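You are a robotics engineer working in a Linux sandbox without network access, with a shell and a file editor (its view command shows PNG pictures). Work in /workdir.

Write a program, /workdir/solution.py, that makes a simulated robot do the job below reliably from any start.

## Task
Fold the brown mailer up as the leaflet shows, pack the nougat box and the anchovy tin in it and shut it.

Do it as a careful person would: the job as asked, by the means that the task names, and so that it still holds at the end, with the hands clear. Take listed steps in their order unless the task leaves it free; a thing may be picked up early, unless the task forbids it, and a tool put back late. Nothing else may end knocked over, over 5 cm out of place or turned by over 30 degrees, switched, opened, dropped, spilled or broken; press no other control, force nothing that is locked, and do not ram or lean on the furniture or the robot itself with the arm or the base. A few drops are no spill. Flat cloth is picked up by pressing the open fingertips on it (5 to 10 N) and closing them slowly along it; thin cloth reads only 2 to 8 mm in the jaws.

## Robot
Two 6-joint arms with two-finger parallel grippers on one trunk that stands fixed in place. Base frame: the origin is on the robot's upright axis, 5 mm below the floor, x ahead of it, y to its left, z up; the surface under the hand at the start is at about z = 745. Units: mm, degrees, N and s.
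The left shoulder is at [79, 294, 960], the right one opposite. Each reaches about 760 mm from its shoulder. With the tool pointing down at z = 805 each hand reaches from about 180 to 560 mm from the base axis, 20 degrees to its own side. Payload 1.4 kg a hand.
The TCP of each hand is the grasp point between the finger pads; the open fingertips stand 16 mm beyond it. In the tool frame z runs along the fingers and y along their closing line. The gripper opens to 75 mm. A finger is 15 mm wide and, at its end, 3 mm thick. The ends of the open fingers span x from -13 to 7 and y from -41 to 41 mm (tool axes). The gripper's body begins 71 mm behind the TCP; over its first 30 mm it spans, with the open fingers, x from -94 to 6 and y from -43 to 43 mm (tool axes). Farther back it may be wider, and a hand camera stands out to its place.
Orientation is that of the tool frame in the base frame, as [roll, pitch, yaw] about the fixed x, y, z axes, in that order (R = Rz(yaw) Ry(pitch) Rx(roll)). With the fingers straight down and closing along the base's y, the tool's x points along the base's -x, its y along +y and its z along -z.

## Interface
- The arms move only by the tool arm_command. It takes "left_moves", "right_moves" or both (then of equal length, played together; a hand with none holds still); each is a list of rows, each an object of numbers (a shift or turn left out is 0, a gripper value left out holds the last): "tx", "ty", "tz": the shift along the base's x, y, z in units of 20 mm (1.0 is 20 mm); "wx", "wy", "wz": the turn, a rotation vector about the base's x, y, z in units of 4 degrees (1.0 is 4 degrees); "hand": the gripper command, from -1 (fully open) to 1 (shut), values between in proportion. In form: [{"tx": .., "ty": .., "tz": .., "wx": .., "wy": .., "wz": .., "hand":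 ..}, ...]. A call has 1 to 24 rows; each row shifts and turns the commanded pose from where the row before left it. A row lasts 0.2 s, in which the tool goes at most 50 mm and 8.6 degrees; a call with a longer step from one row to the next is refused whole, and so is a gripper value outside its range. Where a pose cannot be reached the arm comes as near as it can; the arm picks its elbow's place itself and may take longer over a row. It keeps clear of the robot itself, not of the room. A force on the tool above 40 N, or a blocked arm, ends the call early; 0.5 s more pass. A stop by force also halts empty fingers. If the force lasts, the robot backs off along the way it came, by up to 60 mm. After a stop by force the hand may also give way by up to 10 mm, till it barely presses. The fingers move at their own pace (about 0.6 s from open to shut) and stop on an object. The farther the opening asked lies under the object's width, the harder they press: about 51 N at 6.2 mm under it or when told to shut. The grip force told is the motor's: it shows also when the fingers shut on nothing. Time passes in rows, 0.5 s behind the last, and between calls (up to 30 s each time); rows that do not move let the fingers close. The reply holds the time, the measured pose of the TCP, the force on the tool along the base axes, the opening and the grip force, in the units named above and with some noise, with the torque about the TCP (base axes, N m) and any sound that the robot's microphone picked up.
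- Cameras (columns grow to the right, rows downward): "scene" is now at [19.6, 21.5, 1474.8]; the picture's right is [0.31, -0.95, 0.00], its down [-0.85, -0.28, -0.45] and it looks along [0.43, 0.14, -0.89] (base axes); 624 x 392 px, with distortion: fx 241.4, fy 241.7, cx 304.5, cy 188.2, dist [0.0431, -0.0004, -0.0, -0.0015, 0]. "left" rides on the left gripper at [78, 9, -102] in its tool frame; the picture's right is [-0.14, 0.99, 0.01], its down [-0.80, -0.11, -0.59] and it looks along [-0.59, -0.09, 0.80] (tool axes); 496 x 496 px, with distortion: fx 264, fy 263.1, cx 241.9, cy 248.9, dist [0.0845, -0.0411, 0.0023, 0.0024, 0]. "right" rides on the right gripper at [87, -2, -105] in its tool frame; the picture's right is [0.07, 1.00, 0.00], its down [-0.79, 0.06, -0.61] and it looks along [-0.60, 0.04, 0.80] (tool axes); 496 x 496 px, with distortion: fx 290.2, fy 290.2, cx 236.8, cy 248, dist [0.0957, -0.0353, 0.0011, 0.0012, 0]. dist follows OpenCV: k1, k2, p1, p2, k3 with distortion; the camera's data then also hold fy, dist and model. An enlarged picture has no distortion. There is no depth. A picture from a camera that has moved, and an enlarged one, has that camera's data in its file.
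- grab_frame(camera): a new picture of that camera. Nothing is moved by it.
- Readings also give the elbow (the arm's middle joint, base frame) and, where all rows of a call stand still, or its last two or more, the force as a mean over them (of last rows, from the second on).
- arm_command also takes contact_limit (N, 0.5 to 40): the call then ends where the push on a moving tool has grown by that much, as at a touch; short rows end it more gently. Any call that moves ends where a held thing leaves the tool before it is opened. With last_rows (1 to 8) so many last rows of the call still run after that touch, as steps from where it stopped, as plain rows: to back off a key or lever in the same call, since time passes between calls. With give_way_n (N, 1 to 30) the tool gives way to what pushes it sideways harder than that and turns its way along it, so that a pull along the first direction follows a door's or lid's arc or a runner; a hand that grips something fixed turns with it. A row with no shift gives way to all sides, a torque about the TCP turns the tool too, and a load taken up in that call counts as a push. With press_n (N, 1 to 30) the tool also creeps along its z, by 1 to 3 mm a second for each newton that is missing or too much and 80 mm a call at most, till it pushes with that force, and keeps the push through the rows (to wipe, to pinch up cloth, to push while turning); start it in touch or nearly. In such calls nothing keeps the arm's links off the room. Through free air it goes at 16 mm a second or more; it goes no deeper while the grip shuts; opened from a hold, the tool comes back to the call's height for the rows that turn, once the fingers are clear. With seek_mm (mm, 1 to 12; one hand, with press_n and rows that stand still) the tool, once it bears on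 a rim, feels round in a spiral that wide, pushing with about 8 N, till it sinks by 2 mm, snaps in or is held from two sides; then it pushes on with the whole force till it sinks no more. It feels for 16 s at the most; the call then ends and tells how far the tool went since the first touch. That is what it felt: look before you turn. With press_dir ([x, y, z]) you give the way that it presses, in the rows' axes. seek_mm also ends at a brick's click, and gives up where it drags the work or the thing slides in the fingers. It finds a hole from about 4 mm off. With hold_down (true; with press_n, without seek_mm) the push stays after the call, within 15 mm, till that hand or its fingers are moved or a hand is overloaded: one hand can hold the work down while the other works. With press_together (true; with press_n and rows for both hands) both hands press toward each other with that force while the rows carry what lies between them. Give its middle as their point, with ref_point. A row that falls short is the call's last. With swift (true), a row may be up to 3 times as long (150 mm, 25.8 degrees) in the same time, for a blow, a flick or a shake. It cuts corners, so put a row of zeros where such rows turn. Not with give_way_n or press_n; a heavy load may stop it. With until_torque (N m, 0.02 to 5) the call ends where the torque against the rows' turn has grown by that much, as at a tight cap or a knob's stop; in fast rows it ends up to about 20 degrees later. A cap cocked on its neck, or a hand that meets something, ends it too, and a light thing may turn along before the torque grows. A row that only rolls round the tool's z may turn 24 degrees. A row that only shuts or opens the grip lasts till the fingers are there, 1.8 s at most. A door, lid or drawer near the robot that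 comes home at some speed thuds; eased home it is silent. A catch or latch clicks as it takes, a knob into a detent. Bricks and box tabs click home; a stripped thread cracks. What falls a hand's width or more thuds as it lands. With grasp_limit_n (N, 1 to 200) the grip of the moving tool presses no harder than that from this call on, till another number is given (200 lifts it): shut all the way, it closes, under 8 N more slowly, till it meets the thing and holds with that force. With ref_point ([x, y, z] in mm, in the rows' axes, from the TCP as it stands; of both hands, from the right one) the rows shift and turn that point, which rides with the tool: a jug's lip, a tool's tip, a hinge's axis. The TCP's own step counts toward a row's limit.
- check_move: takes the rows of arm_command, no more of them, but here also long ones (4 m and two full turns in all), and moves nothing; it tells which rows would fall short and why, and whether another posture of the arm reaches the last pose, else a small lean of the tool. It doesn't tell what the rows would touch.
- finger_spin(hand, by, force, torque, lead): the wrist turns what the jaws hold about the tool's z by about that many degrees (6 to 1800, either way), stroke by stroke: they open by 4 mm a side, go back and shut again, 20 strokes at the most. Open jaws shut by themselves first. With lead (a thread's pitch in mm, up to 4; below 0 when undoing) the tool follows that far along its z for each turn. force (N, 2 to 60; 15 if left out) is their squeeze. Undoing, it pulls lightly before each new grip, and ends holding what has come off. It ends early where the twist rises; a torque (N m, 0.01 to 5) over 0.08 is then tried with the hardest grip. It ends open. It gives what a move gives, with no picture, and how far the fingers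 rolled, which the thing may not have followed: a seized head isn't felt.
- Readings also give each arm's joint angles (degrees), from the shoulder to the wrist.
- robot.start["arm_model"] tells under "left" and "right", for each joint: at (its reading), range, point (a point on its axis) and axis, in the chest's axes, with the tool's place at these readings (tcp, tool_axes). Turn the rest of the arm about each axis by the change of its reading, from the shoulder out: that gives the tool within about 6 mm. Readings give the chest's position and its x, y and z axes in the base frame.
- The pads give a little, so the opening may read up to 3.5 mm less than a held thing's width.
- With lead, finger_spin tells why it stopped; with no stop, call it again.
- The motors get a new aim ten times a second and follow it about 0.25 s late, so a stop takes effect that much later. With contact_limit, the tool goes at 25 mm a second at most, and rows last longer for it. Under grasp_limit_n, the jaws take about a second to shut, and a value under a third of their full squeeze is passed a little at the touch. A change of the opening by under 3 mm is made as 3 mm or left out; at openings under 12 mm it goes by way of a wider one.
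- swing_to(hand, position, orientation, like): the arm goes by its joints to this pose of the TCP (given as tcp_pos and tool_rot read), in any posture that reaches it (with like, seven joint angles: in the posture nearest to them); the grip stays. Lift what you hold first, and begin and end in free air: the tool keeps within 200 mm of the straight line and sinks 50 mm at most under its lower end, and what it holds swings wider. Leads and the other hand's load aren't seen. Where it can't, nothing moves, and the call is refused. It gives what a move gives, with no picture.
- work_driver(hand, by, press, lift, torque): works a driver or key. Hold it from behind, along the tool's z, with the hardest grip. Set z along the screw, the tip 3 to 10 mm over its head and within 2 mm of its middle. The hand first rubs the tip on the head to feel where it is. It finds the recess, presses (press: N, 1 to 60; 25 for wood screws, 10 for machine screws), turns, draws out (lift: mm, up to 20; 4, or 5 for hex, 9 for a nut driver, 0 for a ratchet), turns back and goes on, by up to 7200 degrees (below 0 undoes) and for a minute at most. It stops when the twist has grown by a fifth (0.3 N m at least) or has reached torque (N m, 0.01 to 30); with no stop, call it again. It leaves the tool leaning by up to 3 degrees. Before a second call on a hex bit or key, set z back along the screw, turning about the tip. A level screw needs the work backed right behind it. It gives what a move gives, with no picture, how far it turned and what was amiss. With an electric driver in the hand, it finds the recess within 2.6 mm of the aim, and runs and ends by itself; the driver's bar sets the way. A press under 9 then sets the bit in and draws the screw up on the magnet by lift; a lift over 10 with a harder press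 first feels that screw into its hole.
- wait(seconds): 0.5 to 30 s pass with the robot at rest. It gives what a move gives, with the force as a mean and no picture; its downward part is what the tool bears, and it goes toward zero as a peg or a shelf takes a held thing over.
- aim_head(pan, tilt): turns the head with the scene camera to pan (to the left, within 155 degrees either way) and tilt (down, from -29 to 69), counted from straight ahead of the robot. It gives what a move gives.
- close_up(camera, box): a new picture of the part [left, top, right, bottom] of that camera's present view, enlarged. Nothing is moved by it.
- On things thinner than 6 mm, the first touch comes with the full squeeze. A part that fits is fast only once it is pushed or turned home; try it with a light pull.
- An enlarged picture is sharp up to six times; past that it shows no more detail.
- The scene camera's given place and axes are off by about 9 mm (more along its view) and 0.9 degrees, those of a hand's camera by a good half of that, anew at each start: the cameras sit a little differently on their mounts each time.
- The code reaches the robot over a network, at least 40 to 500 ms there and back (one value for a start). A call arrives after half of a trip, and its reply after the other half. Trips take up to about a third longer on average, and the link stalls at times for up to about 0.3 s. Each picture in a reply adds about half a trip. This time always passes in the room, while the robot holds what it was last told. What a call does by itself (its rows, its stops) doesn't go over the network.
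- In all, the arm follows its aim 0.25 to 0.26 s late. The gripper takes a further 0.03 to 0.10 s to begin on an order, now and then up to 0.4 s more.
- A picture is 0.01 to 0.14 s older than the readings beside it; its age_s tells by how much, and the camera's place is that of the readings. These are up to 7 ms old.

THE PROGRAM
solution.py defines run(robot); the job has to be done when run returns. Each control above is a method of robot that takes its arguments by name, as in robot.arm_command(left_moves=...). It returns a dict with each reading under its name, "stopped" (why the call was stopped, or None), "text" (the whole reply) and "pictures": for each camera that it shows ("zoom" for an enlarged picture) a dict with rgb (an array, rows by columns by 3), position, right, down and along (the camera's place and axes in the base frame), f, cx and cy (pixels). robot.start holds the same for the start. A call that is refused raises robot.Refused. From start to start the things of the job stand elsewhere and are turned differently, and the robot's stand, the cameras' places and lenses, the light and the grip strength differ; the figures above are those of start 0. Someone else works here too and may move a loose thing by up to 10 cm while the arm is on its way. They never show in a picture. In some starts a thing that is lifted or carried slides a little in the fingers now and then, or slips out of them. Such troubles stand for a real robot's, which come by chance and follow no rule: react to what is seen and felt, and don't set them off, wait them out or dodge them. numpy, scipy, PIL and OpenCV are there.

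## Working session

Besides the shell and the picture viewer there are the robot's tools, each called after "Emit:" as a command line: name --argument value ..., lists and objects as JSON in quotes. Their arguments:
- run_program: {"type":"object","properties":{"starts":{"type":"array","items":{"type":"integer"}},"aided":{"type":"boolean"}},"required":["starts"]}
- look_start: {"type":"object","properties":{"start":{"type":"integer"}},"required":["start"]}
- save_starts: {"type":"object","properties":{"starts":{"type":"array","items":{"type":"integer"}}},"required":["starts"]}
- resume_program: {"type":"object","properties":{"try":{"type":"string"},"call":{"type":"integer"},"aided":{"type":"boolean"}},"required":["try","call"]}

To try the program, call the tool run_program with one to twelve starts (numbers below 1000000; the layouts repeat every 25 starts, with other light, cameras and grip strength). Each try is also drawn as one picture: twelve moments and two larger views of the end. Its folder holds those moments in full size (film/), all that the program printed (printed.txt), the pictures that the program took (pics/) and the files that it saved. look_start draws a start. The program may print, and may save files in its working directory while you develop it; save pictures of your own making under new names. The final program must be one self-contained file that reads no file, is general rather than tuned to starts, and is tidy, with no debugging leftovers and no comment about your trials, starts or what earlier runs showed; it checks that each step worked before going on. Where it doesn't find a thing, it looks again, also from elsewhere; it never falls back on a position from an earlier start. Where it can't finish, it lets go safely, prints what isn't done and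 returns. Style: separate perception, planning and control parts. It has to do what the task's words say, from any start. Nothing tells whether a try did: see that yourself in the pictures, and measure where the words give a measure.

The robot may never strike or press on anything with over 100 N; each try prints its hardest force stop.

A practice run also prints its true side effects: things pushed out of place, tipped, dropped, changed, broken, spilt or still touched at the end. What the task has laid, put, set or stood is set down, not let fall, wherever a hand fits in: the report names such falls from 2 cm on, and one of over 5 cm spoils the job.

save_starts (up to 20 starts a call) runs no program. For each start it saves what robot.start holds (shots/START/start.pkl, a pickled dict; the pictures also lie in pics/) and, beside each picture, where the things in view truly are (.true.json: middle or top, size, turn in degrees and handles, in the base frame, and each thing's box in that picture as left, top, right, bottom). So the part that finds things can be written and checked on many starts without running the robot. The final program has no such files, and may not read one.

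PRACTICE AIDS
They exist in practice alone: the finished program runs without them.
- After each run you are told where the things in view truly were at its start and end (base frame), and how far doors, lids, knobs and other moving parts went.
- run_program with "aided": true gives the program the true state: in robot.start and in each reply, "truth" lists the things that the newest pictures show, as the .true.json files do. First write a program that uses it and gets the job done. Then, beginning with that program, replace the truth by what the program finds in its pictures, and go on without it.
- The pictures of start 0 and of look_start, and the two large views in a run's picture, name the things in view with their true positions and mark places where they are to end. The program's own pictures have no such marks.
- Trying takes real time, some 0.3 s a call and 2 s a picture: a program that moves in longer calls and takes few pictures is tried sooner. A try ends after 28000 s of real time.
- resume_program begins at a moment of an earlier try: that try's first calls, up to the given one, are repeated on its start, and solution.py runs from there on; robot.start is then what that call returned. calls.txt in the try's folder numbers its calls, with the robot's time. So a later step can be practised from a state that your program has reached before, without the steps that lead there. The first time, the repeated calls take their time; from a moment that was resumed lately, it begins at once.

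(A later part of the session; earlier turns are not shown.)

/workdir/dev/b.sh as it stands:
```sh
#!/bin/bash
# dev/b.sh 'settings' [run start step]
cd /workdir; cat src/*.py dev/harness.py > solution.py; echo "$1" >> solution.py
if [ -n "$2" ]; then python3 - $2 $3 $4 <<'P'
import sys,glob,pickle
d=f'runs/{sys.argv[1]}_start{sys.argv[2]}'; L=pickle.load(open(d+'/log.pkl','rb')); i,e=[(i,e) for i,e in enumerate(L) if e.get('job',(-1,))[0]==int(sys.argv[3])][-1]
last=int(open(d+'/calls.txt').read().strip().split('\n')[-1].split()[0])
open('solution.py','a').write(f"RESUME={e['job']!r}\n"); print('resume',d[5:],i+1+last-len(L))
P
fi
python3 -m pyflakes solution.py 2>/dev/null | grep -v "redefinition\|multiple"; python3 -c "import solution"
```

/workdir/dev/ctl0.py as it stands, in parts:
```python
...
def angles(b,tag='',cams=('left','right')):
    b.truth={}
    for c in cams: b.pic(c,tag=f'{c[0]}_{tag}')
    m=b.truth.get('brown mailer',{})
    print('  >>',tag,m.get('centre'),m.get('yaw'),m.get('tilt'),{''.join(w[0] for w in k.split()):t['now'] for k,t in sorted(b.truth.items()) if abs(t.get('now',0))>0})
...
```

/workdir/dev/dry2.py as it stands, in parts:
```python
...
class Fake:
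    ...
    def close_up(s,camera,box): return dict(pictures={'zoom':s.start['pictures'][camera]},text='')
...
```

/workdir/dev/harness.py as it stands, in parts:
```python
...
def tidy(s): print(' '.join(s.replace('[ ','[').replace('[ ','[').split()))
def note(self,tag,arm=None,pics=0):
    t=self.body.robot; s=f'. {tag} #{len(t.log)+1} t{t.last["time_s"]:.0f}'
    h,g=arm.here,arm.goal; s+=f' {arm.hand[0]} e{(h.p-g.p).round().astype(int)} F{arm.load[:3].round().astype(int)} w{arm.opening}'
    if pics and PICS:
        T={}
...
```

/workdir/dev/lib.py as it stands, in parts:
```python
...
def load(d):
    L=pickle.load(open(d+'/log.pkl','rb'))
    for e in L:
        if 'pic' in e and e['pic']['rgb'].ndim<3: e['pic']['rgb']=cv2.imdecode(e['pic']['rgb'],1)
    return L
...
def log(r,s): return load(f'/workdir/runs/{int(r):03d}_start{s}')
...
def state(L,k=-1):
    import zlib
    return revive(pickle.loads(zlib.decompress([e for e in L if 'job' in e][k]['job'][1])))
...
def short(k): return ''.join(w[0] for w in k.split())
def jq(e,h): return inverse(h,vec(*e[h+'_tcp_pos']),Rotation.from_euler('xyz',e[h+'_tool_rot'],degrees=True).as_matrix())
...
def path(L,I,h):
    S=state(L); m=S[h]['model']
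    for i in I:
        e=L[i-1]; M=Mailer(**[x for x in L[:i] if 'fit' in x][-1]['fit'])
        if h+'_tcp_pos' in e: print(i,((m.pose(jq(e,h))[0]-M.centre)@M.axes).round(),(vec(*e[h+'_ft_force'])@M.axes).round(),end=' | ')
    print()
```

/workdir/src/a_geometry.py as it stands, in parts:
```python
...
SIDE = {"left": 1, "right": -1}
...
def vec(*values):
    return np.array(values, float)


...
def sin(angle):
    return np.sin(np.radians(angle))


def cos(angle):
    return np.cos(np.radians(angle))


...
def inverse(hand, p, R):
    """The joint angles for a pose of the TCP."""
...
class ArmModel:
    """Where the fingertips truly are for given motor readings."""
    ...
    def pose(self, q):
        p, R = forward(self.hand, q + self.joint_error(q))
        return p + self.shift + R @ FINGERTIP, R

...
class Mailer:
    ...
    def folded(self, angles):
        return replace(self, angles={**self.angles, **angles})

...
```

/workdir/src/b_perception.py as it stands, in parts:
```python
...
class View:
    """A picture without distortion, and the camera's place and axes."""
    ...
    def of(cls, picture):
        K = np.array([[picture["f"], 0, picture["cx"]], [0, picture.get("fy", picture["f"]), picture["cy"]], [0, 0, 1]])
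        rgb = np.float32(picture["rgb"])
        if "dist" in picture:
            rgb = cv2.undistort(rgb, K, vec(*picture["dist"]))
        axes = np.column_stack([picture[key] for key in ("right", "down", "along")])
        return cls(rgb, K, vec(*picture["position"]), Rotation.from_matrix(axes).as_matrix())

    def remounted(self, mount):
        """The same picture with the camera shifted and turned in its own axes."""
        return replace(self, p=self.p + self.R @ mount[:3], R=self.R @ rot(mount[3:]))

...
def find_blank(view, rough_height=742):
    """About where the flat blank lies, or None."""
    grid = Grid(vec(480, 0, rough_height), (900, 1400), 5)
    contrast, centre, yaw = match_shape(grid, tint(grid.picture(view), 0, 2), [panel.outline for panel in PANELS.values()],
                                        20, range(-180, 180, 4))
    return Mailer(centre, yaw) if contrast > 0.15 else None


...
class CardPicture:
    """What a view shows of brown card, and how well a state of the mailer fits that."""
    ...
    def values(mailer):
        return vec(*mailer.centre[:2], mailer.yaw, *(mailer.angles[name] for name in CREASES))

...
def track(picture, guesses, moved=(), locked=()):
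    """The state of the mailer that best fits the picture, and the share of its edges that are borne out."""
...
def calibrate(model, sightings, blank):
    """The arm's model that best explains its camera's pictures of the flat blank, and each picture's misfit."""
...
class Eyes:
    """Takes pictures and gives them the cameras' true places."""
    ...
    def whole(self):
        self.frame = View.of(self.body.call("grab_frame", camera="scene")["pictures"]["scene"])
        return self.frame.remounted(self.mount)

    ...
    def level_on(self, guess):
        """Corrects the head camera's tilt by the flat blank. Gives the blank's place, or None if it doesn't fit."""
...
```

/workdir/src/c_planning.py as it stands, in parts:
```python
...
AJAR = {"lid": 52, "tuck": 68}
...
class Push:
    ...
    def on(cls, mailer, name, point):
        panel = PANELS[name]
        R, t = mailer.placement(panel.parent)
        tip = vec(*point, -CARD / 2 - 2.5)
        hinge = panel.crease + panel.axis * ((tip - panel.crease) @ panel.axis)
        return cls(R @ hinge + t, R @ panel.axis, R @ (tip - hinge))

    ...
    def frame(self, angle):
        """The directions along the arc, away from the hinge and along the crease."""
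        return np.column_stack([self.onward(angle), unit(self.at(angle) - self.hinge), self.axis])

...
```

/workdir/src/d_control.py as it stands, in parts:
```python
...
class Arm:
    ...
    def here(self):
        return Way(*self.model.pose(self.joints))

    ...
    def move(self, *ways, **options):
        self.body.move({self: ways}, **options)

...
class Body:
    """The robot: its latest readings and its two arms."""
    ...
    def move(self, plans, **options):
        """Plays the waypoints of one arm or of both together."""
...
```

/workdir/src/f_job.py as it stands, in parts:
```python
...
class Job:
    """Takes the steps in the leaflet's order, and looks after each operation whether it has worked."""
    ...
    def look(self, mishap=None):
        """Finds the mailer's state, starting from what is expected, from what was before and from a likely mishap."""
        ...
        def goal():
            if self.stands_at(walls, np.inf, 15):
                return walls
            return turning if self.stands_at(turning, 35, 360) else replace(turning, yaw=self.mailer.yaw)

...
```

```bash
cd /workdir && dev/b.sh '
_shut=Job.shut
def _s(j): j.look(); j.look(); _shut(j)
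Job.shut=_s' 090 7005 12; sed -n '/^class Arm/,/^class Eyes/p' src/d_control.py | head -230
```

```text
resume 090_start7005 770
class Arm:
    """Turns waypoints into command rows that allow for the joints' friction and softness."""

    def __init__(self, body, hand):
        self.body, self.hand, self.model = body, hand, ArmModel(hand)
        self.width = body.readings[f"{hand}_grip_width"]
        self.astray = False  # a move has fallen short, so the commanded pose is in doubt
        self.start_from(*self.read_pose())

    def start_from(self, p, R):
        self.command = (p, R)
        self.aim = inverse(self.hand, p, R)
        self.trend, self.load = np.zeros(6), np.zeros(6)

    def read_pose(self):
        readings = self.body.readings
        return (vec(*readings[f"{self.hand}_tcp_pos"]),
                Rotation.from_euler("xyz", readings[f"{self.hand}_tool_rot"], degrees=True).as_matrix())

    @property
    def joints(self):
        return inverse(self.hand, *self.read_pose())

    @property
    def opening(self):
        return self.body.readings[f"{self.hand}_grip_width"]

    @property
    def squeeze(self):
        return self.body.readings[f"{self.hand}_grip_force"]

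    @property
    def felt(self):
        return self.body.readings[f"{self.hand}_ft_force"]

    @property
    def here(self):
        return Way(*self.model.pose(self.joints))

    @property
    def goal(self):
        return Way(*self.model.pose(self.aim))

    @property
    def sample(self):
        return self.aim, self.load, self.width

    def reach(self, p, R):
        q = self.model.joints(p, R)
        if q is None:
            raise Trouble(f"the {self.hand} hand cannot reach {np.round(p)}")
        return q

    def aloft(self, way, level):
        """The pose raised to a level, and drawn toward the ready pose as far as the arm's reach demands."""
        turn = rotvec(DOWN @ way.R.T)
        for t in np.linspace(0, 1, 41):
            raised = replace(way, p=vec(*(way.p + t * (READY[self.hand] - way.p))[:2], max(level, way.p[2])), R=rot(t * turn) @ way.R)
            if self.model.joints(raised.p, raised.R) is not None:
                return raised
        raise Trouble(f"the {self.hand} hand cannot get above {np.round(way.p)}")

    def samples(self, ways):
        """Joint angles, load and opening for each row along the waypoints."""
        samples = []
        (p0, R0), q0, load0, width0 = self.model.pose(self.aim), self.aim, self.load, self.width
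        for way in ways:
            p, R = p0 if way.p is None else way.p, R0 if way.R is None else way.R
            load = np.r_[load0[:3] if way.force is None else way.force, load0[3:] if way.torque is None else way.torque]
            width = width0 if way.width is None else way.width
            q, turn = q0 if way.p is None else self.reach(p, R), rotvec(R @ R0.T)
            count = max(way.rows, np.linalg.norm(p - p0) / way.speed, np.linalg.norm(turn) / way.turn,
                        way.by_joints * np.linalg.norm(q - q0) / 7)
            count = int(np.ceil(count))
            for t in np.arange(1, count + 1) / count:
                straight = None if way.by_joints else self.model.joints(p0 + t * (p - p0), rot(t * turn) @ R0)
                joints = q0 + t * (q - q0) if straight is None else straight
                samples.append((joints, load0 + t * (load - load0), width0 + t * (width - width0)))
            p0, R0, q0, load0, width0 = p, R, q, load, width
        return samples

    def row(self, q, load, width):
        """The command row that takes the arm on to these joint angles, so that it exerts this load there."""
        self.trend = np.clip(self.trend + (q - self.aim) / 0.12, -1, 1)
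        self.aim, self.load, self.width = q, load, width
        unloaded, give = q + JOINT_FRICTION * self.trend - JOINT_SAG, np.degrees(jacobian(self.hand, q).T @ load / JOINT_STIFFNESS)
        for part in np.linspace(1, 0.5, 11):
            p, R = forward(self.hand, np.clip(unloaded + part * give, JOINT_LOW + 0.7, JOINT_HIGH - 0.7))
            if clear_of_trunk(self.hand, p, R):
                break
        shift, turn = p - self.command[0], rotvec(R @ self.command[1].T)
        share = 1 / max(1, np.linalg.norm(shift) / 49, np.linalg.norm(turn) / 8.4)
        shift, turn = share * shift, share * turn
        self.command = (self.command[0] + shift, rot(turn) @ self.command[1])
        values = (*shift / 20, *turn / 4, np.clip(1 - width / 37.5, -1, 1))
        return dict(zip(("tx", "ty", "tz", "wx", "wy", "wz", "hand"), map(float, values)))

    def move(self, *ways, **options):
        self.body.move({self: ways}, **options)

    def follow(self, ways, **options):
        self.body.follow({self: ways}, **options)


class Body:
    """The robot: its latest readings and its two arms."""

    def __init__(self, robot):
        self.robot, self.readings = robot, robot.start
        self.clicks = 0  # heard since the count was last cleared
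        self.arms = {hand: Arm(self, hand) for hand in SIDE}

    def call(self, control, **arguments):
        try:
            reply = getattr(self.robot, control)(**arguments)
        except self.robot.Refused as refusal:
            raise Trouble(f"{control} was refused: {refusal}") from None
        if "left_tcp_pos" in reply:
            self.readings = reply
        self.clicks += str(reply.get("heard")).count("click")
        return reply

    def wait(self, seconds):
        self.call("wait", seconds=seconds)

    def move(self, plans, **options):
        """Plays the waypoints of one arm or of both together."""
        samples = {arm: arm.samples(ways) for arm, ways in plans.items()}
        while any(samples.values()):
            count = min(24, max(map(len, samples.values())))
            rows = {arm: [(arm.row(*(todo[i] if i < len(todo) else arm.sample)), dict(vars(arm))) for i in range(count)]
                    for arm, todo in samples.items()}
            reply = self.call("arm_command", **{f"{arm.hand}_moves": [row for row, _ in rows[arm]] for arm in rows}, **options)
            cut = re.search(r"(?:stopped in|out of reach.*?) row (\d+)", reply["text"])
            count = int(cut[1]) if cut else count
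            for arm in rows:
                vars(arm).update(rows[arm][count - 1][1])
                del samples[arm][:count]
            if cut or reply["stopped"]:
                self.recover(reply["stopped"])
                samples = {arm: [arm.sample] * 3 + samples.get(arm, []) for arm in self.arms.values()}

    def recover(self, stop):
        """A stop leaves both arms limp where they are. The move may go on only if it was card giving way in the jaws."""
        harmless = "left the tool" in str(stop)
        for arm in self.arms.values():
            arm.astray = True
            if harmless:
                arm.command = arm.read_pose()
            elif stop:
                arm.start_from(*arm.read_pose())
        if not harmless:
            raise Trouble(f"a move was cut short: {stop or 'out of reach'}")

    def follow(self, plans, most=6, **options):
        """Goes from waypoint to waypoint, and pushes harder the more a hand lags behind."""
        efforts = {arm: np.zeros(3) for arm in plans}
        for ways in zip(*plans.values()):
            for arm in plans:
                lag = arm.goal.p - arm.here.p
                efforts[arm] = np.clip(efforts[arm] + np.clip(0.15 * (lag - np.clip(lag, -1, 1)), -1.5, 1.5), -most, most)
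            self.move({arm: [replace(way, force=way.force + efforts[arm])] for arm, way in zip(plans, ways)}, **options)

    def swing(self, arm, p):
        """Swings through free air to a place, which also makes the commanded pose known exactly."""
        self.call("swing_to", hand=arm.hand, position=p.tolist(), orientation=[180, 0, 180])
        arm.start_from(p, DOWN)
        arm.astray = False
```

Emit:
resume_program --try "089_start7005" --call 667 --aided true

```text
start 7005: the program ran to its end; ended at 1381 s after 37 calls; force stops 0; side effects: none; picture: runs/091_start7005/film.png
truly, at the start (base frame, mm): brown mailer middle [450.0, -121.0, 748.0], turned -107.0 degrees; nougat box middle [595.0, 167.0, 755.0], turned 126.0 degrees; brown mailer inside top [454.0, -122.0, 750.0], turned -107.0 degrees; anchovy tin middle [374.0, -380.0, 756.0], turned -35.0 degrees; brown mailer right inner wall middle [394.0, -304.0, 748.0], turned to 0.0 degrees (shut 90.0, open 0.0); brown mailer right wall top middle [404.0, -272.0, 748.0], turned to 0.0 degrees (shut 90.0, open 0.0); brown mailer right outer wall middle [414.0, -240.0, 748.0], turned to -0.0 degrees (shut 90.0, open 0.0); brown mailer right front ear middle [337.0, -205.0, 748.0], turned to -0.0 degrees (shut 90.0, open 0.0); brown mailer right back ear middle [496.0, -254.0, 748.0], turned to -0.0 degrees (shut 90.0, open 0.0); brown mailer front wall middle [370.0, -96.0, 748.0], turned to 0.0 degrees (shut 90.0, open 0.0); brown mailer right lid wing middle [580.0, -270.0, 748.0], turned to 0.0 degrees (shut 90.0, open 0.0); brown mailer back wall middle [531.0, -146.0, 748.0], turned to -0.0 degrees (shut 90.0, open 0.0); piston middle [388.0, 671.0, 771.0],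 turned -46.0 degrees; brown mailer lid middle [610.0, -170.0, 748.0], turned to -0.0 degrees (shut 90.0, open 0.0); steel barrel middle [528.0, 643.0, 792.0], turned -44.0 degrees; mailer leaflet middle [636.0, -547.0, 879.0], turned -113.0 degrees
truly, at the end (base frame, mm): brown mailer left front ear middle [331.0, -22.0, 777.0], turned to 89.5 degrees (shut 90.0, open 0.0); brown mailer left wall top middle [332.0, 9.0, 809.0], turned to 92.8 degrees (shut 90.0, open 0.0); brown mailer front wall middle [421.0, -48.0, 778.0], turned to 89.3 degrees (shut 90.0, open 0.0); brown mailer tuck flap middle [421.0, -45.0, 777.0], turned to 88.1 degrees (shut 90.0, open 0.0); brown mailer left lid wing middle [340.0, 10.0, 784.0], turned to 90.1 degrees (shut 90.0, open 0.0); brown mailer left outer wall middle [329.0, 9.0, 779.0], turned to 89.6 degrees (shut 90.0, open 0.0); brown mailer left inner wall middle [336.0, 9.0, 779.0], turned to 86.6 degrees (shut 90.0, open 0.0); brown mailer lid middle [422.0, 7.0, 807.0], turned to 91.5 degrees (shut 90.0, open 0.0); brown mailer left back ear middle [333.0, 38.0, 777.0], turned to 89.5 degrees (shut 90.0, open 0.0); brown mailer right front ear middle [511.0, -26.0, 777.0], turned to 89.5 degrees (shut 90.0, open 0.0); brown mailer back wall middle [423.0, 60.0, 779.0], turned to 91.1 degrees (shut 90.0, open 0.0); brown mailer right wall top middle [512.0, 4.0, 809.0], turned to 92.8 degrees (shut 90.0, open 0.0); brown mailer right lid wing middle [503.0, 6.0, 784.0], turned to 92.2 degrees (shut 90.0, open 0.0); brown mailer right inner wall middle [508.0, 4.0, 779.0], turned to 86.5 degrees (shut 90.0, open 0.0); brown mailer right outer wall middle [516.0, 4.0, 779.0], turned to 89.6 degrees (shut 90.0, open 0.0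); piston middle [388.0, 671.0, 771.0], turned -46.0 degrees
truly, parts that move: brown mailer right inner wall turns from 90 (shut) to 0 (open) degrees: 0 at the start, 0 to 99.4 on the way, 86.5 at the end; brown mailer right wall top turns from 90 (shut) to 0 (open) degrees: 0 at the start, 0 to 99.6 on the way, 92.8 at the end; brown mailer right outer wall turns from 90 (shut) to 0 (open) degrees: -0 at the start, -0 to 90.4 on the way, 89.6 at the end; brown mailer right front ear turns from 90 (shut) to 0 (open) degrees: -0 at the start, -74 to 146.4 on the way, 89.5 at the end; brown mailer right back ear turns from 90 (shut) to 0 (open) degrees: -0 at the start, -74.1 to 145.8 on the way, 89.5 at the end; brown mailer front wall turns from 90 (shut) to 0 (open) degrees: 0 at the start, 0 to 159.7 on the way, 89.3 at the end; brown mailer right lid wing turns from 90 (shut) to 0 (open) degrees: 0 at the start, 0 to 159 on the way, 92.2 at the end; brown mailer back wall turns from 90 (shut) to 0 (open) degrees: -0 at the start, -0 to 159.8 on the way, 91.1 at the end
```

```bash
cd /workdir && cat runs/091_start7005/out.txt | cut -c1-170; cat runs/089_start7005/pics/728_zoom.json | head -c 700; echo; sed -n '/^class Eyes/,$p' src/d_control.py; sed -n '/^def track/,/^def [a-z_]*(/p' src/b_perception.py; cat dev/lib.py | head -50
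```

```text
== 12 shut the lid #0 t1314 cpu1
LOOK #1 t1314 q0.87 424 6 -1 (+1 +2 +1 +0)
LOOK #2 t1314 q0.87 424 6 -1 (+1 +2 +1 +0)
. lid138 #9 t1338 l e[0 -6 5] F[0 -1 -1] w0.1 | 423 -2 0 bw=91 fw=90 lfe=90 liw=86 llw=90 low=90 lwt=93 l=42 rfe=90 rlw=92 rwt=93 t=67
. tuck112 #15 t1347 r e[0 -2 -3] F[0 2 -1] w0.0 | 423 0 -1 l=44 t=113
. both159 #24 t1355 r e[3 0 0] F[0 2 1] w0.0 | 422 6 -1 l=70 riw=86 t=104
. both159 #25 t1355 l e[-1 0 -2] F[0 -1 -3] w0.0
. home170 #27 t1361 l e[-1 1 0] F[0 -1 -3] w0.0 | 422 6 -1 l=79 t=99
. home180 #29 t1364 l e[-1 2 -2] F[0 0 -4] w0.0 | 422 6 -1 l=92 t=88
. home180 #31 t1367 l e[-1 3 -3] F[0 0 -7] w0.0 | 422 6 -1
. home180 #33 t1369 l e[-1 3 -4] F[0 0 -10] w0.0 | 422 6 -1
LOOK #36 t1378 q0.86 422 9 -1 (+0 +3 +1 +0) bw=92 l=86(92) t=89
DONE
{"position": [24.2, 6.1, 1476.1], "right": [0.0873, -0.9962, 0.0], "down": [-0.8787, -0.077, -0.4711], "along": [0.4693, 0.0411, -0.8821], "f": 1010.9, "cx": 331.3, "cy": 258.7, "age_s": 0.033}
def track(picture, guesses, moved=(), locked=()):
    """The state of the mailer that best fits the picture, and the share of its edges that are borne out."""
    def merit(mailer):
        surprise = min(sum(abs(mailer.angles[name] - guess.angles[name]) for name in CREASES) for guess in guesses)
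        return picture.score(mailer) - surprise / 2

    best = max((refine(picture, start, locked) for guess in guesses for start in (guess, slid_onto_card(picture, guess))), key=merit)
    for _ in range(3):
        before = merit(best)
        for index, crease in enumerate(CREASES):
            edges = picture.edges(best)
            own = BLANK.carries[edges.panel, index]
            doubtful = np.sum((edges.length * (0.75 - picture.support(edges)))[own]) > 0
            if crease in moved or doubtful and crease not in locked:
                starts = [max(states, key=merit) for states in other_folds(best, crease) if states]
                best = max([best] + [refine(picture, start, locked) for start in starts], key=merit)
        if merit(best) < before + 15:
            break
    edges = picture.edges(best)
    return best, np.average(picture.support(edges), weights=edges.length)


# --- Calibration

def calibrate(model, sightings, blank):
import sys,glob,pickle,time,os
sys.path.insert(0,'/workdir/dev'); from mont import mont
for _f in sorted(glob.glob('/workdir/src/*.py')): exec(compile(open(_f).read(),_f,'exec'))
np.set_printoptions(precision=1, suppress=True, linewidth=220)
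def load(d):
    L=pickle.load(open(d+'/log.pkl','rb'))
    for e in L:
        if 'pic' in e and e['pic']['rgb'].ndim<3: e['pic']['rgb']=cv2.imdecode(e['pic']['rgb'],1)
    return L
def logs(r): return {int(d.split('start')[-1]):load(d) for d in sorted(glob.glob(f'/workdir/runs/{r}*'))}
def log(r,s): return load(f'/workdir/runs/{int(r):03d}_start{s}')
def revive(o):
    if isinstance(o,tuple): c=globals()[o[1]]; x=c.__new__(c); x.__dict__.update(revive(o[2])); return x
    if isinstance(o,dict): return {k:revive(v) for k,v in o.items()}
    return [revive(v) for v in o] if isinstance(o,list) else o
def state(L,k=-1):
    import zlib
    return revive(pickle.loads(zlib.decompress([e for e in L if 'job' in e][k]['job'][1])))
def pics(L): return {e['pic']['tag']:e for e in L if 'pic' in e}
def truth(L):
    T={}
    for e in L:
        for t in e.get('truth') or []: T[t['name'].replace('brown mailer ','').replace(' flap','')]=t
    return T
def true_mailer(T,old=None,z=None):
    m=T['brown mailer']; M=Mailer(vec(*m['centre'][:2],z or (m['centre'][2]+sum(m['foot_top_z']))/3),m['yaw'],dict(old.angles) if old else dict.fromkeys(CREASES,0.))
    for n in CREASES:
        if n in T: M.angles[n]=T[n]['now']
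    return M
def draw(pic,M,k=1):
    im=cv2.resize(np.uint8(pic.view.rgb.clip(0,255)),None,fx=k,fy=k,interpolation=cv2.INTER_CUBIC); e=pic.edges(M); s=pic.support(e)
    for u,f,o,w in zip(e.pixel,e.fluted,e.outer,s): cv2.circle(im,tuple(np.int32(((u+.5)*k-.5)*16).tolist()),16,(255,0,0) if w<.5 else (0,255,255) if f else (0,255,0) if o else (255,255,255),-1,shift=4)
    return im
def short(k): return ''.join(w[0] for w in k.split())
def jq(e,h): return inverse(h,vec(*e[h+'_tcp_pos']),Rotation.from_euler('xyz',e[h+'_tool_rot'],degrees=True).as_matrix())
def show(L,I,h):
    for i in I:
        e=L[i-1]
        if h+'_tcp_pos' in e: q=jq(e,h); print(i,e['call'][:5],e['time_s'],vec(*e[h+'_tcp_pos']).round(),q.round(),'F',e[h+'_ft_force'],'w',e[h+'_grip_width'],e[h+'_grip_force'],'motor',hand_bulges(h,q)[0].round(),e.get('heard') or '')
def path(L,I,h):
    S=state(L); m=S[h]['model']
    for i in I:
        e=L[i-1]; M=Mailer(**[x for x in L[:i] if 'fit' in x][-1]['fit'])
        if h+'_tcp_pos' in e: print(i,((m.pose(jq(e,h))[0]-M.centre)@M.axes).round(),(vec(*e[h+'_ft_force'])@M.axes).round(),end=' | ')
    print()
```

```bash
cd /workdir && python3 - <<'P'
for d,a,b in (('089_start7005',667,742),('091_start7005',667,710)):
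    L=[l.split() for l in open(f'runs/{d}/calls.txt')]; L=[l for l in L if l[0].isdigit()]
    s=''
    for p,l in zip(L,L[1:]):
        if a<int(l[0])<=b:
            if l[3]=='grab_frame': continue
            s+=f"{float(l[1])-float(p[1]):.1f} " if l[3]=='arm_command' else f"[{l[3]}]\n"
    print(d); print(s)
P
sed -n '/^class Eyes/,/^def \|^class [A-DF-Z]/p' src/b_perception.py | head -90; ls runs/089_start7005/pics/*png | sed 's/.*\///' | tr '\n' ' '
```

```text
089_start7005
[close_up]
6.1 1.0 5.4 1.3 5.4 4.0 2.9 2.4 1.4 1.2 1.2 1.0 1.0 1.1 1.0 1.0 0.8 0.8 0.8 3.2 2.9 2.8 2.4 2.4 4.4 4.4 [close_up]
7.1 3.9 4.0 2.4 1.4 1.2 1.2 1.0 1.0 1.1 1.0 1.0 0.8 0.8 0.8 3.0 2.8 2.8 2.4 2.4 4.2 4.3 [close_up]
6.7 3.9 4.0 2.4 1.6 1.2 1.2 1.1 1.0 1.0 1.0 1.0 0.8 0.9 0.8 3.2 2.8 2.8 2.4 2.4 4.3 4.4 [close_up]

091_start7005
[close_up]
[close_up]
6.3 1.0 5.4 1.3 5.4 4.0 2.9 2.4 1.4 1.2 1.2 1.1 1.1 1.0 1.0 1.0 0.8 0.8 0.8 3.3 2.8 2.8 2.5 2.5 4.2 4.5 [close_up]
[wait]

class Eyes:
    """Takes pictures and gives them the cameras' true places."""

    def __init__(self, body):
        self.body, self.mount, self.frame = body, np.zeros(6), None

    def aim(self, pan=5, tilt=62):
        self.body.call("aim_head", pan=pan, tilt=tilt)

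    def whole(self):
        self.frame = View.of(self.body.call("grab_frame", camera="scene")["pictures"]["scene"])
        return self.frame.remounted(self.mount)

    def zoom(self, points, margin=30):
        pixels = self.frame.remounted(self.mount).project(np.reshape(points, (-1, 1, 3)) + rectangle(2 * margin, 2 * margin))
        size = vec(*self.frame.rgb.shape[1::-1])
        box = np.r_[np.clip(pixels.min(axis=(0, 1)), 0, size - 40), np.clip(pixels.max(axis=(0, 1)), 40, size)]
        return View.of(self.body.call("close_up", camera="scene", box=box.tolist())["pictures"]["zoom"]).remounted(self.mount)

    def sighting(self, arm):
        self.body.wait(0.5)
        return View.of(self.body.call("grab_frame", camera=arm.hand)["pictures"][arm.hand]), arm.joints

    def from_hand(self, arm):
        view, q = self.sighting(arm)
        return view.on_arm(arm.model, q)

    def level_on(self, guess):
        """Corrects the head camera's tilt by the flat blank. Gives the blank's place, or None if it doesn't fit."""
        view = self.zoom(np.vstack(guess.outlines()))
        located, _, support = locate_camera(view, guess)
        if support < 0.7:
            return None
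        turn = rotvec(view.R @ located.R.T)[2]
        self.mount = self.frame.mount_of(replace(view, R=rot(turn * Z) @ located.R))
        return Mailer(view.p + rot(turn * Z) @ (guess.centre - located.p), guess.yaw + turn)


000_left.png 000_right.png 000_scene.png 006_scene.png 007_zoom.png 011_left.png 014_left.png 018_left.png 022_left.png 025_left.png 029_left.png 032_left.png 036_left.png 039_left.png 043_left.png 046_left.png 050_left.png 055_zoom.png 060_right.png 063_right.png 067_right.png 070_right.png 074_right.png 077_right.png 081_right.png 084_right.png 088_right.png 092_right.png 095_right.png 099_right.png 103_zoom.png 104_zoom.png 105_zoom.png 107_scene.png 108_zoom.png 110_scene.png 111_zoom.png 117_left.png 140_zoom.png 142_zoom.png 147_right.png 169_zoom.png 171_zoom.png 201_zoom.png 229_zoom.png 254_zoom.png 277_zoom.png 311_zoom.png 332_zoom.png 377_zoom.png 387_zoom.png 453_zoom.png 516_zoom.png 524_zoom.png 536_zoom.png 576_zoom.png 587_zoom.png 628_zoom.png 640_zoom.png 646_zoom.png 658_zoom.png 664_zoom.png 676_zoom.png 680_left.png 699_zoom.png 701_zoom.png 706_right.png 726_zoom.png 728_zoom.png 756_zoom.png 780_zoom.png 804_zoom.png 
```

```bash
cd /workdir && cat > solution.py <<'P'
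def run(robot):
    T={}
    print(robot.start['left_tcp_pos'],robot.start['right_tcp_pos'])
    for c in ('left','right','scene'):
        r=robot.grab_frame(camera=c)
        for t in r.get('truth') or []: T[t['name']]=t
    robot.close_up(camera='scene',box=[240,120,400,240])
    for n in ('brown mailer','brown mailer lid','brown mailer tuck flap','brown mailer front wall','brown mailer left lid wing','brown mailer right lid wing'):
        if n in T: print(n,T[n]['centre'],T[n].get('now'),T[n].get('yaw'))
P
```

```text
(no output)
```

Emit:
resume_program --try "089_start7005" --call 687 --aided true

```text
start 7005: the program ran to its end; ended at 1354 s after 4 calls; force stops 0; side effects: parcel lid is still touched; parcel flap is still touched; picture: runs/092_start7005/film.png
truly, at the start (base frame, mm): brown mailer middle [450.0, -121.0, 748.0], turned -107.0 degrees; nougat box middle [595.0, 167.0, 755.0], turned 126.0 degrees; brown mailer inside top [454.0, -122.0, 750.0], turned -107.0 degrees; anchovy tin middle [374.0, -380.0, 756.0], turned -35.0 degrees; brown mailer right inner wall middle [394.0, -304.0, 748.0], turned to 0.0 degrees (shut 90.0, open 0.0); brown mailer right wall top middle [404.0, -272.0, 748.0], turned to 0.0 degrees (shut 90.0, open 0.0); brown mailer right outer wall middle [414.0, -240.0, 748.0], turned to -0.0 degrees (shut 90.0, open 0.0); brown mailer right front ear middle [337.0, -205.0, 748.0], turned to -0.0 degrees (shut 90.0, open 0.0); brown mailer right back ear middle [496.0, -254.0, 748.0], turned to -0.0 degrees (shut 90.0, open 0.0); brown mailer front wall middle [370.0, -96.0, 748.0], turned to 0.0 degrees (shut 90.0, open 0.0); brown mailer right lid wing middle [580.0, -270.0,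 748.0], turned to 0.0 degrees (shut 90.0, open 0.0); brown mailer back wall middle [531.0, -146.0, 748.0], turned to -0.0 degrees (shut 90.0, open 0.0); piston middle [388.0, 671.0, 771.0], turned -46.0 degrees; brown mailer lid middle [610.0, -170.0, 748.0], turned to -0.0 degrees (shut 90.0, open 0.0); steel barrel middle [528.0, 643.0, 792.0], turned -44.0 degrees; mailer leaflet middle [636.0, -547.0, 879.0], turned -113.0 degrees
truly, at the end (base frame, mm): brown mailer middle [423.0, 6.0, 748.0], turned -2.0 degrees; anchovy tin middle [424.0, 5.0, 776.0], turned -2.0 degrees; brown mailer lid middle [423.0, 14.0, 835.0], turned to 58.6 degrees (shut 90.0, open 0.0); brown mailer tuck flap middle [422.0, -39.0, 836.0], turned to 104.8 degrees (shut 90.0, open 0.0); brown mailer front wall middle [421.0, -48.0, 778.0], turned to 89.4 degrees (shut 90.0, open 0.0); brown mailer left lid wing middle [341.0, 4.0, 816.0], turned to 90.1 degrees (shut 90.0, open 0.0); brown mailer back wall middle [424.0, 60.0, 779.0], turned to 91.3 degrees (shut 90.0, open 0.0); brown mailer left wall top middle [333.0, 9.0, 809.0], turned to 92.8 degrees (shut 90.0, open 0.0); brown mailer right wall top middle [513.0, 4.0, 809.0], turned to 92.8 degrees (shut 90.0, open 0.0); brown mailer right front ear middle [512.0, -27.0, 777.0], turned to 89.5 degrees (shut 90.0, open 0.0); brown mailer left inner wall middle [337.0, 9.0, 779.0], turned to 86.6 degrees (shut 90.0, open 0.0); brown mailer left outer wall middle [329.0, 9.0, 779.0], turned to 89.6 degrees (shut 90.0, open 0.0); brown mailer right inner wall middle [509.0, 4.0, 779.0], turned to 86.5 degrees (shut 90.0, open 0.0); brown mailer left back ear middle [334.0, 38.0, 777.0], turned to 89.5 degrees (shut 90.0, open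 0.0); brown mailer right outer wall middle [516.0, 4.0, 779.0], turned to 89.6 degrees (shut 90.0, open 0.0)
truly, parts that move: brown mailer right inner wall turns from 90 (shut) to 0 (open) degrees: 0 at the start, 0 to 86.5 on the way, 86.5 at the end; brown mailer right wall top turns from 90 (shut) to 0 (open) degrees: 0 at the start, 0 to 92.8 on the way, 92.8 at the end; brown mailer right outer wall turns from 90 (shut) to 0 (open) degrees: -0 at the start, -0 to 89.6 on the way, 89.6 at the end; brown mailer right front ear turns from 90 (shut) to 0 (open) degrees: -0 at the start, -0 to 89.5 on the way, 89.5 at the end; brown mailer right back ear turns from 90 (shut) to 0 (open) degrees: -0 at the start, -0 to -0 on the way, -0 at the end; brown mailer front wall turns from 90 (shut) to 0 (open) degrees: 0 at the start, 0 to 89.4 on the way, 89.4 at the end; brown mailer right lid wing turns from 90 (shut) to 0 (open) degrees: 0 at the start, 0 to 92.2 on the way, 92.2 at the end; brown mailer back wall turns from 90 (shut) to 0 (open) degrees: -0 at the start, -0 to 91.3 on the way, 91.3 at the end
[420.0, 8.3, 854.8] [416.0, -59.8, 824.1]
brown mailer [423.0, 6.0, 748.0] None -2.0
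brown mailer lid [423.0, 14.0, 835.0] 58.6 None
brown mailer tuck flap [422.0, -39.0, 836.0] 104.8 None
brown mailer front wall [421.0, -48.0, 778.0] 89.4 None
brown mailer left lid wing [341.0, 4.0, 816.0] 90.1 None
brown mailer right lid wing [504.0, 0.0, 816.0] 92.2 None
```

```bash
cd /workdir && python3 - <<'P'
exec(open('dev/lib.py').read())
L=log(91,7005)
e=L[22]; print(e['left_tcp_pos'],e['right_tcp_pos'])
S=state(log(90,7005))
import json
# offline calibration from the failed try's pictures
d='runs/089_start7005/pics/'
def view(n):
    j=json.load(open(d+n+'.json')); j['rgb']=cv2.imread(d+n+'.png')[...,::-1]; return j
print({k:v for k,v in view('011_left').items() if k!='rgb'})
for h in SIDE: print(h,vars(S[h]['model']))
print(S['job']['mailer'].centre,S['eyes']['mount'])
P
sed -n '/^def calibrate/,/^class Eyes/p' src/b_perception.py; sed -n '/^class ArmModel/,/^class [B-Z]/p' src/a_geometry.py | head -60; sed -n '/^def viewpoints/,/^def shortfall/p' src/c_planning.py;  sed -n '/^def locate_camera/,/^def [a-k,m-z]/p' src/b_perception.py
```

```text
[420.5, 5.3, 845.0] [416.3, -57.7, 823.5]
{'position': [277.3, 78.7, 1085.4], 'right': [0.1754, 0.9822, 0.0673], 'down': [0.7995, -0.1819, 0.5724], 'along': [0.5745, -0.0465, -0.8171], 'f': 232.2, 'cx': 245.2, 'cy': 250.7, 'fy': 231.5, 'dist': [0.0405, -0.0049, 0.0011, 0.0009, 0], 'model': 'radial', 'age_s': 0.025}
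left {'hand': 'left', 'offsets': array([ 1.1, -0.8, -0.1, -0.7, -0.9,  1.8]), 'shift': array([-6.8, -0.6,  0.2]), 'flex': array([0. , 0. , 0.1, 0.4]), 'mount': array([ 2. ,  2.2,  8.1, -0.3, -0.2, -0.3])}
right {'hand': 'right', 'offsets': array([ 0.9, -0.9, -0.1, -0. , -0.8,  1.3]), 'shift': array([ 6.8,  0.6, -0.2]), 'flex': array([ 0. , -0. , -0.1,  0.1]), 'mount': array([-3.3, -2.5,  0.4,  0.3, -0.4, -0.3])}
[422.7   9.3 749.4] [-2.   4.7  9.4  0.1 -0.4  0.2]
def calibrate(model, sightings, blank):
    """The arm's model that best explains its camera's pictures of the flat blank, and each picture's misfit."""
    spreads = np.repeat([3, 20, 0.3, 6, 0.6], [6, 3, 4, 3, 3])
    slack = np.diag(np.repeat([1.0, 0.2], 3) ** 2)
    fixes = []
    for view, q in sightings:
        located, information, support = locate_camera(view.on_arm(model, q), blank)
        if support > 0.45:
            covariance = np.linalg.inv(information + 1e-6 * np.eye(6)) + slack
            fixes.append((view, q, located, np.linalg.inv(np.linalg.cholesky(covariance))))

    def model_of(x):
        return ArmModel(model.hand, *np.split(x * spreads, (6, 9, 13)))

    def errors(x):
        trial = model_of(x)
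        return np.concatenate([x] + [weigh @ located.mount_of(view.on_arm(trial, q)) for view, q, located, weigh in fixes])

    start = np.r_[model.offsets, model.shift, model.flex, model.mount] / spreads
    fit = least_squares(errors, start, loss="soft_l1", f_scale=2, max_nfev=10)
    return model_of(fit.x), np.sqrt(np.mean(fit.fun[len(spreads):].reshape(-1, 6) ** 2, axis=1))


class Eyes:
class ArmModel:
    """Where the fingertips truly are for given motor readings."""
    hand: str
    offsets: np.ndarray = field(default_factory=lambda: np.zeros(6))
    shift: np.ndarray = field(default_factory=lambda: np.zeros(3))
    flex: np.ndarray = field(default_factory=lambda: np.zeros(4))  # beyond the usual
    mount: np.ndarray = field(default_factory=lambda: np.zeros(6))  # of the hand's camera

    def joint_error(self, q):
        pitch = q[1] + q[2] + q[3]
        wrist = sin(pitch) * (74 + 90 * cos(q[4]))
        fore = 479 * sin(q[1] + q[2] - 13.8) + wrist
        weight = vec((792 * sin(q[1]) + fore) / 1000, fore / 500, wrist / 160, cos(pitch) * sin(q[4]))
        return self.offsets + np.r_[0, (LINK_FLEX + self.flex) * weight, 0]

    def pose(self, q):
        p, R = forward(self.hand, q + self.joint_error(q))
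        return p + self.shift + R @ FINGERTIP, R

    def joints(self, p, R, margin=1.5):
        """The readings that put the fingertips there, or None if that is out of reach."""
        tcp = p - self.shift - R @ FINGERTIP
        true = inverse(self.hand, tcp, R)
        q = true - self.offsets
        for _ in range(2):
            q = true - self.joint_error(q)
        within = np.all(q > JOINT_LOW + margin) and np.all(q < JOINT_HIGH - margin) and clear_of_trunk(self.hand, tcp - 3 * margin * X, R)
        return q if within and np.linalg.norm(self.pose(q)[0] - p) < 1 else None


# --- The mailer. In the flat blank x runs along the box and y toward the lid.

CARD = 3.0


@dataclass
class Panel:
def viewpoints(hand, blank):
    """Poses like those of the work, from which the hand's camera sees the blank."""
    for lean, pitch, yaw, distance in ((0, 0, 0, 330), (15, 15, 0, 330), (35, 15, 0, 290), (55, 22, 0, 330), (50, 15, -20, 400),
                                       (20, 28, 0, 300), (0, 30, 0, 300), (-12, 12, -20, 230), (0, 5, -50, 210),
                                       (20, 10, 40, 230), (25, 5, 75, 260), (5, 22, 75, 230)):
        R = tilted(hand, lean, pitch, yaw)
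        tip = blank.at(0, 40, 0) + 50 * SIDE[hand] * Y - R @ (vec(82, 0, -120) + distance * unit(vec(-0.25, 0, 1)))
        yield Way(vec(np.clip(tip[0], 290, 410), max(tip[1], -240), tip[2]), R, width=0)


def shortfall(values, least):
def locate_camera(view, mailer, reaches=(40, 30, 20, 12, 7, 4, 2, 2)):
    """The view with the camera where the mailer's edges put it, how well they fix it, and the share that fits."""
    picture = CardPicture(view, mailer)
    for reach in reaches:
        now, edges = picture.view, picture.edges(mailer)
        slopes = -np.c_[edges.gain @ now.R, np.radians(np.cross(edges.point - now.p, edges.gain)) @ now.R]
        step, information = robust_step(slopes, *picture.locate(edges, reach), reach / 6, np.repeat([30.0, 4.0], 3), view.mount_of(now))
        picture.view = now.remounted(step)
    return picture.view, information, picture.support(picture.edges(mailer)).mean()


def refine(picture, guess, locked=()):
```

```bash
cd /workdir && cat > dev/replay.py <<'P'
exec(open('/workdir/dev/lib.py').read())
import json
L=log(90,7005); S=state(L); S1=state(L,0)
d='runs/089_start7005/pics/'
def pic(n):
    j=json.load(open(d+n+'.json')); j['rgb']=cv2.imread(d+n+'.png')[...,::-1]; return j
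names=sorted(os.path.basename(f)[:-4] for f in glob.glob(d+'*.png'))
class B:
    def call(s,c,**k): return {'pictures':{'zoom':pic(s.n),'scene':pic(s.n)}}
b=B(); E=Eyes(b); b.n='006_scene'; v=E.whole(); b.n='007_zoom'; blank=E.level_on(find_blank(v)); print(blank.centre,blank.yaw,E.mount)
models={}
for h,rng in(('left',(8,54)),('right',(56,102))):
    e=[e for e in L if 'pic' in e and e['pic']['cam']==h][0]; v=View.of(e['pic']); st=e['state']
    p,R=vec(*st[h+'_tcp_pos']),Rotation.from_euler('xyz',st[h+'_tool_rot'],degrees=True).as_matrix()
    mR=R.T@v.R; mp=R.T@(v.p-p)
    sg=[]; m=ArmModel(h)
    for n in names:
        if n.endswith(h) and rng[0]<int(n[:3])<rng[1]:
            v=View.of(pic(n)); R=v.R@mR.T; sg.append((v,inverse(h,v.p-R@mp,R)))
            if len(sg)==3: m,_=calibrate(m,sg,blank)
    for _ in range(2): m,mis=calibrate(m,sg,blank)
    print(h,vars(m),mis); models[h]=m
sh=np.mean([m.shift for m in models.values()],axis=0)
for m in models.values(): m.shift-=sh
E.mount[:3]-=sh@E.frame.R; blank.centre-=sh; print(blank.centre,E.mount)
L1=log(91,7005); e=L1[22]
for h in SIDE: print(h,models[h].pose(jq(e,h))[0],S[h]['model'].pose(jq(e,h))[0])
S12=state(L,-2); M=S12['job']['mailer']
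P_=CardPicture(View.of(pic('728_zoom')).remounted(E.mount),M,S['job']['table']); m,q=track(P_,[M,M],[],S12['job']['locked']); print(m.centre,m.yaw,{short(k):round(v) for k,v in m.angles.items()},q)
for n in('756_zoom','780_zoom','804_zoom'):
    ex=m.folded({'lid':91,'tuck':89}); P_=CardPicture(View.of(pic(n)).remounted(E.mount),ex,S['job']['table']); m,q=track(P_,[ex,m,m.folded(AJAR)],['lid','tuck'],S12['job']['locked']); print(m.centre,m.yaw,{short(k):round(v) for k,v in m.angles.items() if k in('lid','tuck','back wall','front wall')},q)
P
python3 dev/replay.py
```

```text
[ 453.5 -119.6  759.9] -106.22986415203742 [ 0.   0.   0.   0.1 -0.4  0.2]
left {'hand': 'left', 'offsets': array([ 1.1, -0.9, -0. , -0.7, -0.9,  1.8]), 'shift': array([-6.6, -2.6, 10.5]), 'flex': array([0. , 0. , 0. , 0.3]), 'mount': array([ 1.9,  2.2,  8. , -0.3, -0.2, -0.3])} [0.8 0.7 0.2 0.3 0.3 0.4 0.5 0.6 0.3 0.4 0.4 0.4]
right {'hand': 'right', 'offsets': array([ 0.9, -0.8, -0.2,  0.1, -0.8,  1.3]), 'shift': array([ 6.5, -1.4, 10. ]), 'flex': array([ 0. , -0. , -0.1,  0.1]), 'mount': array([-3.2, -2.5,  0.5,  0.3, -0.4, -0.3])} [0.4 0.4 0.4 0.5 0.7 0.5 0.4 0.6 0.6 0.4 0.6 0.4]
[ 453.6 -117.6  749.7] [-2.   4.6  9.1  0.1 -0.4  0.2]
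left [423.6   1.4 835.8] [423.4   1.3 835.6]
right [426.4 -40.1 815.7] [426.2 -40.2 815.7]
[424.3   6.4 749.4] -0.6481688122356276 {'fw': 89, 'bw': 90, 'l': -57, 't': 66, 'lfe': 90, 'lbe': 90, 'low': 90, 'lwt': 90, 'liw': 89, 'llw': 88, 'rfe': 90, 'rbe': 90, 'row': 90, 'rwt': 90, 'riw': 89, 'rlw': 94} 0.86547814794807
[428.3  -4.1 749.4] 2.07964075954929 {'fw': 91, 'bw': 92, 'l': 47, 't': 62} 0.8263505640416394
[427.8   5.8 749.4] -1.1636686448831106 {'fw': 91, 'bw': 92, 'l': 49, 't': 57} 0.8062495488262739
[426.8  19.1 749.4] -5.311346336121884 {'fw': 91, 'bw': 92, 'l': 49, 't': 58} 0.7702105201162857
```

```bash
cd /workdir && grep -n '"tuck"\|"lid"' src/a_geometry.py | cut -c1-220; grep -n "^AJAR" src/*.py; cat >> dev/harness.py <<'P'

def watch_tuck():
    follow=Body.follow; move=Body.move; on=[0]
    def mv(b,plans,**k):
        move(b,plans,**k)
        if on[0]:
            t=b.robot; t.tag='tk'; t.grab_frame(camera='right'); t.tag=None; T=t.truth
            if all(n in T for n in('tuck','lid','front wall')):
                a=91.2+T['lid']['now']; d=a+T['tuck']['now']; y=108+106*cos(a)+53*cos(d)-3; z=106*sin(a)+53*sin(d)
                l,r=b.arms['left'],b.arms['right']
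                tidy(f" rise{a:.0f} t{T['tuck']['now']:.0f} clear{y:.0f} z{z:.0f} fwy{T['front wall']['centre'][1]:.0f} l{(l.here.p-l.goal.p)[1:].round()} {l.load[2]:.0f} r{(r.here.p-r.goal.p)[1:].round()}")
    def f(b,plans,**k):
        on[0]=b.robot.step==12 and len(plans)==2
        try: follow(b,plans,**k)
        finally: on[0]=0
    Body.follow=f; Body.move=mv
def relook(**a):
    s=Job.shut
    def f(j): j.hands.mailer=j.mailer=j.mailer.folded(a); j.look(); j.look(); s(j)
    Job.shut=f
P
dev/b.sh 'watch_tuck(); relook(lid=47,tuck=62)' 090 7005 12
```

```text
216:        "lid": panel("back wall", (0, 115), Y, both_x([(81.7, 115), (81.7, 219.7)])),
217:        "tuck": panel("lid", (0, 219.7), Y, both_x([(77.1, 219.7)] + corner)),
227:            f"{side} lid wing": panel("lid", (81.7, 165), X, wing, mirror),
234:LEAST_ANGLE = {name: -90 if name == "lid" or "ear" in name else -30 if name == "tuck" else 0 for name in CREASES}
src/c_planning.py:34:AJAR = {"lid": 52, "tuck": 68}
resume 090_start7005 770
```

Emit:
resume_program --try "089_start7005" --call 694 --aided true

```text
start 7005: the program ran to its end; ended at 1547 s after 123 calls; force stops 0; side effects: none; picture: runs/093_start7005/film.png
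truly, at the start (base frame, mm): brown mailer middle [450.0, -121.0, 748.0], turned -107.0 degrees; nougat box middle [595.0, 167.0, 755.0], turned 126.0 degrees; brown mailer inside top [454.0, -122.0, 750.0], turned -107.0 degrees; anchovy tin middle [374.0, -380.0, 756.0], turned -35.0 degrees; brown mailer right inner wall middle [394.0, -304.0, 748.0], turned to 0.0 degrees (shut 90.0, open 0.0); brown mailer right wall top middle [404.0, -272.0, 748.0], turned to 0.0 degrees (shut 90.0, open 0.0); brown mailer right outer wall middle [414.0, -240.0, 748.0], turned to -0.0 degrees (shut 90.0, open 0.0); brown mailer right front ear middle [337.0, -205.0, 748.0], turned to -0.0 degrees (shut 90.0, open 0.0); brown mailer right back ear middle [496.0, -254.0, 748.0], turned to -0.0 degrees (shut 90.0, open 0.0); brown mailer front wall middle [370.0, -96.0, 748.0], turned to 0.0 degrees (shut 90.0, open 0.0); brown mailer right lid wing middle [580.0, -270.0, 748.0], turned to 0.0 degrees (shut 90.0, open 0.0); brown mailer back wall middle [531.0, -146.0, 748.0], turned to -0.0 degrees (shut 90.0, open 0.0); piston middle [388.0, 671.0, 771.0], turned -46.0 degrees; brown mailer lid middle [610.0, -170.0, 748.0], turned to -0.0 degrees (shut 90.0, open 0.0); steel barrel middle [528.0, 643.0, 792.0], turned -44.0 degrees; mailer leaflet middle [636.0, -547.0, 879.0], turned -113.0 degrees
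truly, at the end (base frame, mm): brown mailer middle [427.0, 11.0, 748.0], turned -1.0 degrees; nougat box middle [430.0, 10.0, 758.0], turned 179.0 degrees; brown mailer inside top [427.0, 15.0, 750.0], turned -1.0 degrees; anchovy tin middle [428.0, 8.0, 776.0], turned -1.0 degrees; brown mailer tuck flap middle [426.0, -43.0, 868.0], turned to 54.1 degrees (shut 90.0, open 0.0); brown mailer left lid wing middle [345.0, 10.0, 825.0], turned to 90.1 degrees (shut 90.0, open 0.0); brown mailer left wall top middle [337.0, 12.0, 809.0], turned to 92.7 degrees (shut 90.0, open 0.0); brown mailer front wall middle [426.0, -43.0, 778.0], turned to 90.9 degrees (shut 90.0, open 0.0); brown mailer left outer wall middle [333.0, 12.0, 779.0], turned to 89.6 degrees (shut 90.0, open 0.0); brown mailer left inner wall middle [341.0, 12.0, 779.0], turned to 86.6 degrees (shut 90.0, open 0.0); brown mailer lid middle [427.0, 23.0, 842.0], turned to 49.6 degrees (shut 90.0, open 0.0); brown mailer left back ear middle [337.0, 42.0, 777.0], turned to 89.5 degrees (shut 90.0, open 0.0); brown mailer right lid wing middle [508.0, 8.0, 825.0], turned to 92.2 degrees (shut 90.0, open 0.0); brown mailer back wall middle [428.0, 64.0, 779.0], turned to 91.2 degrees (shut 90.0, open 0.0); brown mailer right wall top middle [517.0, 10.0, 809.0], turned to 92.8 degrees (shut 90.0, open 0.0); brown mailer right inner wall middle [513.0, 10.0, 779.0], turned to 86.5 degrees (shut 90.0, open 0.0)
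truly, parts that move: brown mailer right inner wall turns from 90 (shut) to 0 (open) degrees: 0 at the start, 0 to 86.5 on the way, 86.5 at the end; brown mailer right wall top turns from 90 (shut) to 0 (open) degrees: 0 at the start, 0 to 92.8 on the way, 92.8 at the end; brown mailer right outer wall turns from 90 (shut) to 0 (open) degrees: -0 at the start, -0 to 89.6 on the way, 89.6 at the end; brown mailer right front ear turns from 90 (shut) to 0 (open) degrees: -0 at the start, -0 to -0 on the way, -0 at the end; brown mailer right back ear turns from 90 (shut) to 0 (open) degrees: -0 at the start, -0 to -0 on the way, -0 at the end; brown mailer front wall turns from 90 (shut) to 0 (open) degrees: 0 at the start, 0 to 91.3 on the way, 90.9 at the end; brown mailer right lid wing turns from 90 (shut) to 0 (open) degrees: 0 at the start, 0 to 92.2 on the way, 92.2 at the end; brown mailer back wall turns from 90 (shut) to 0 (open) degrees: -0 at the start, -0 to 91.3 on the way, 91.2 at the end
```

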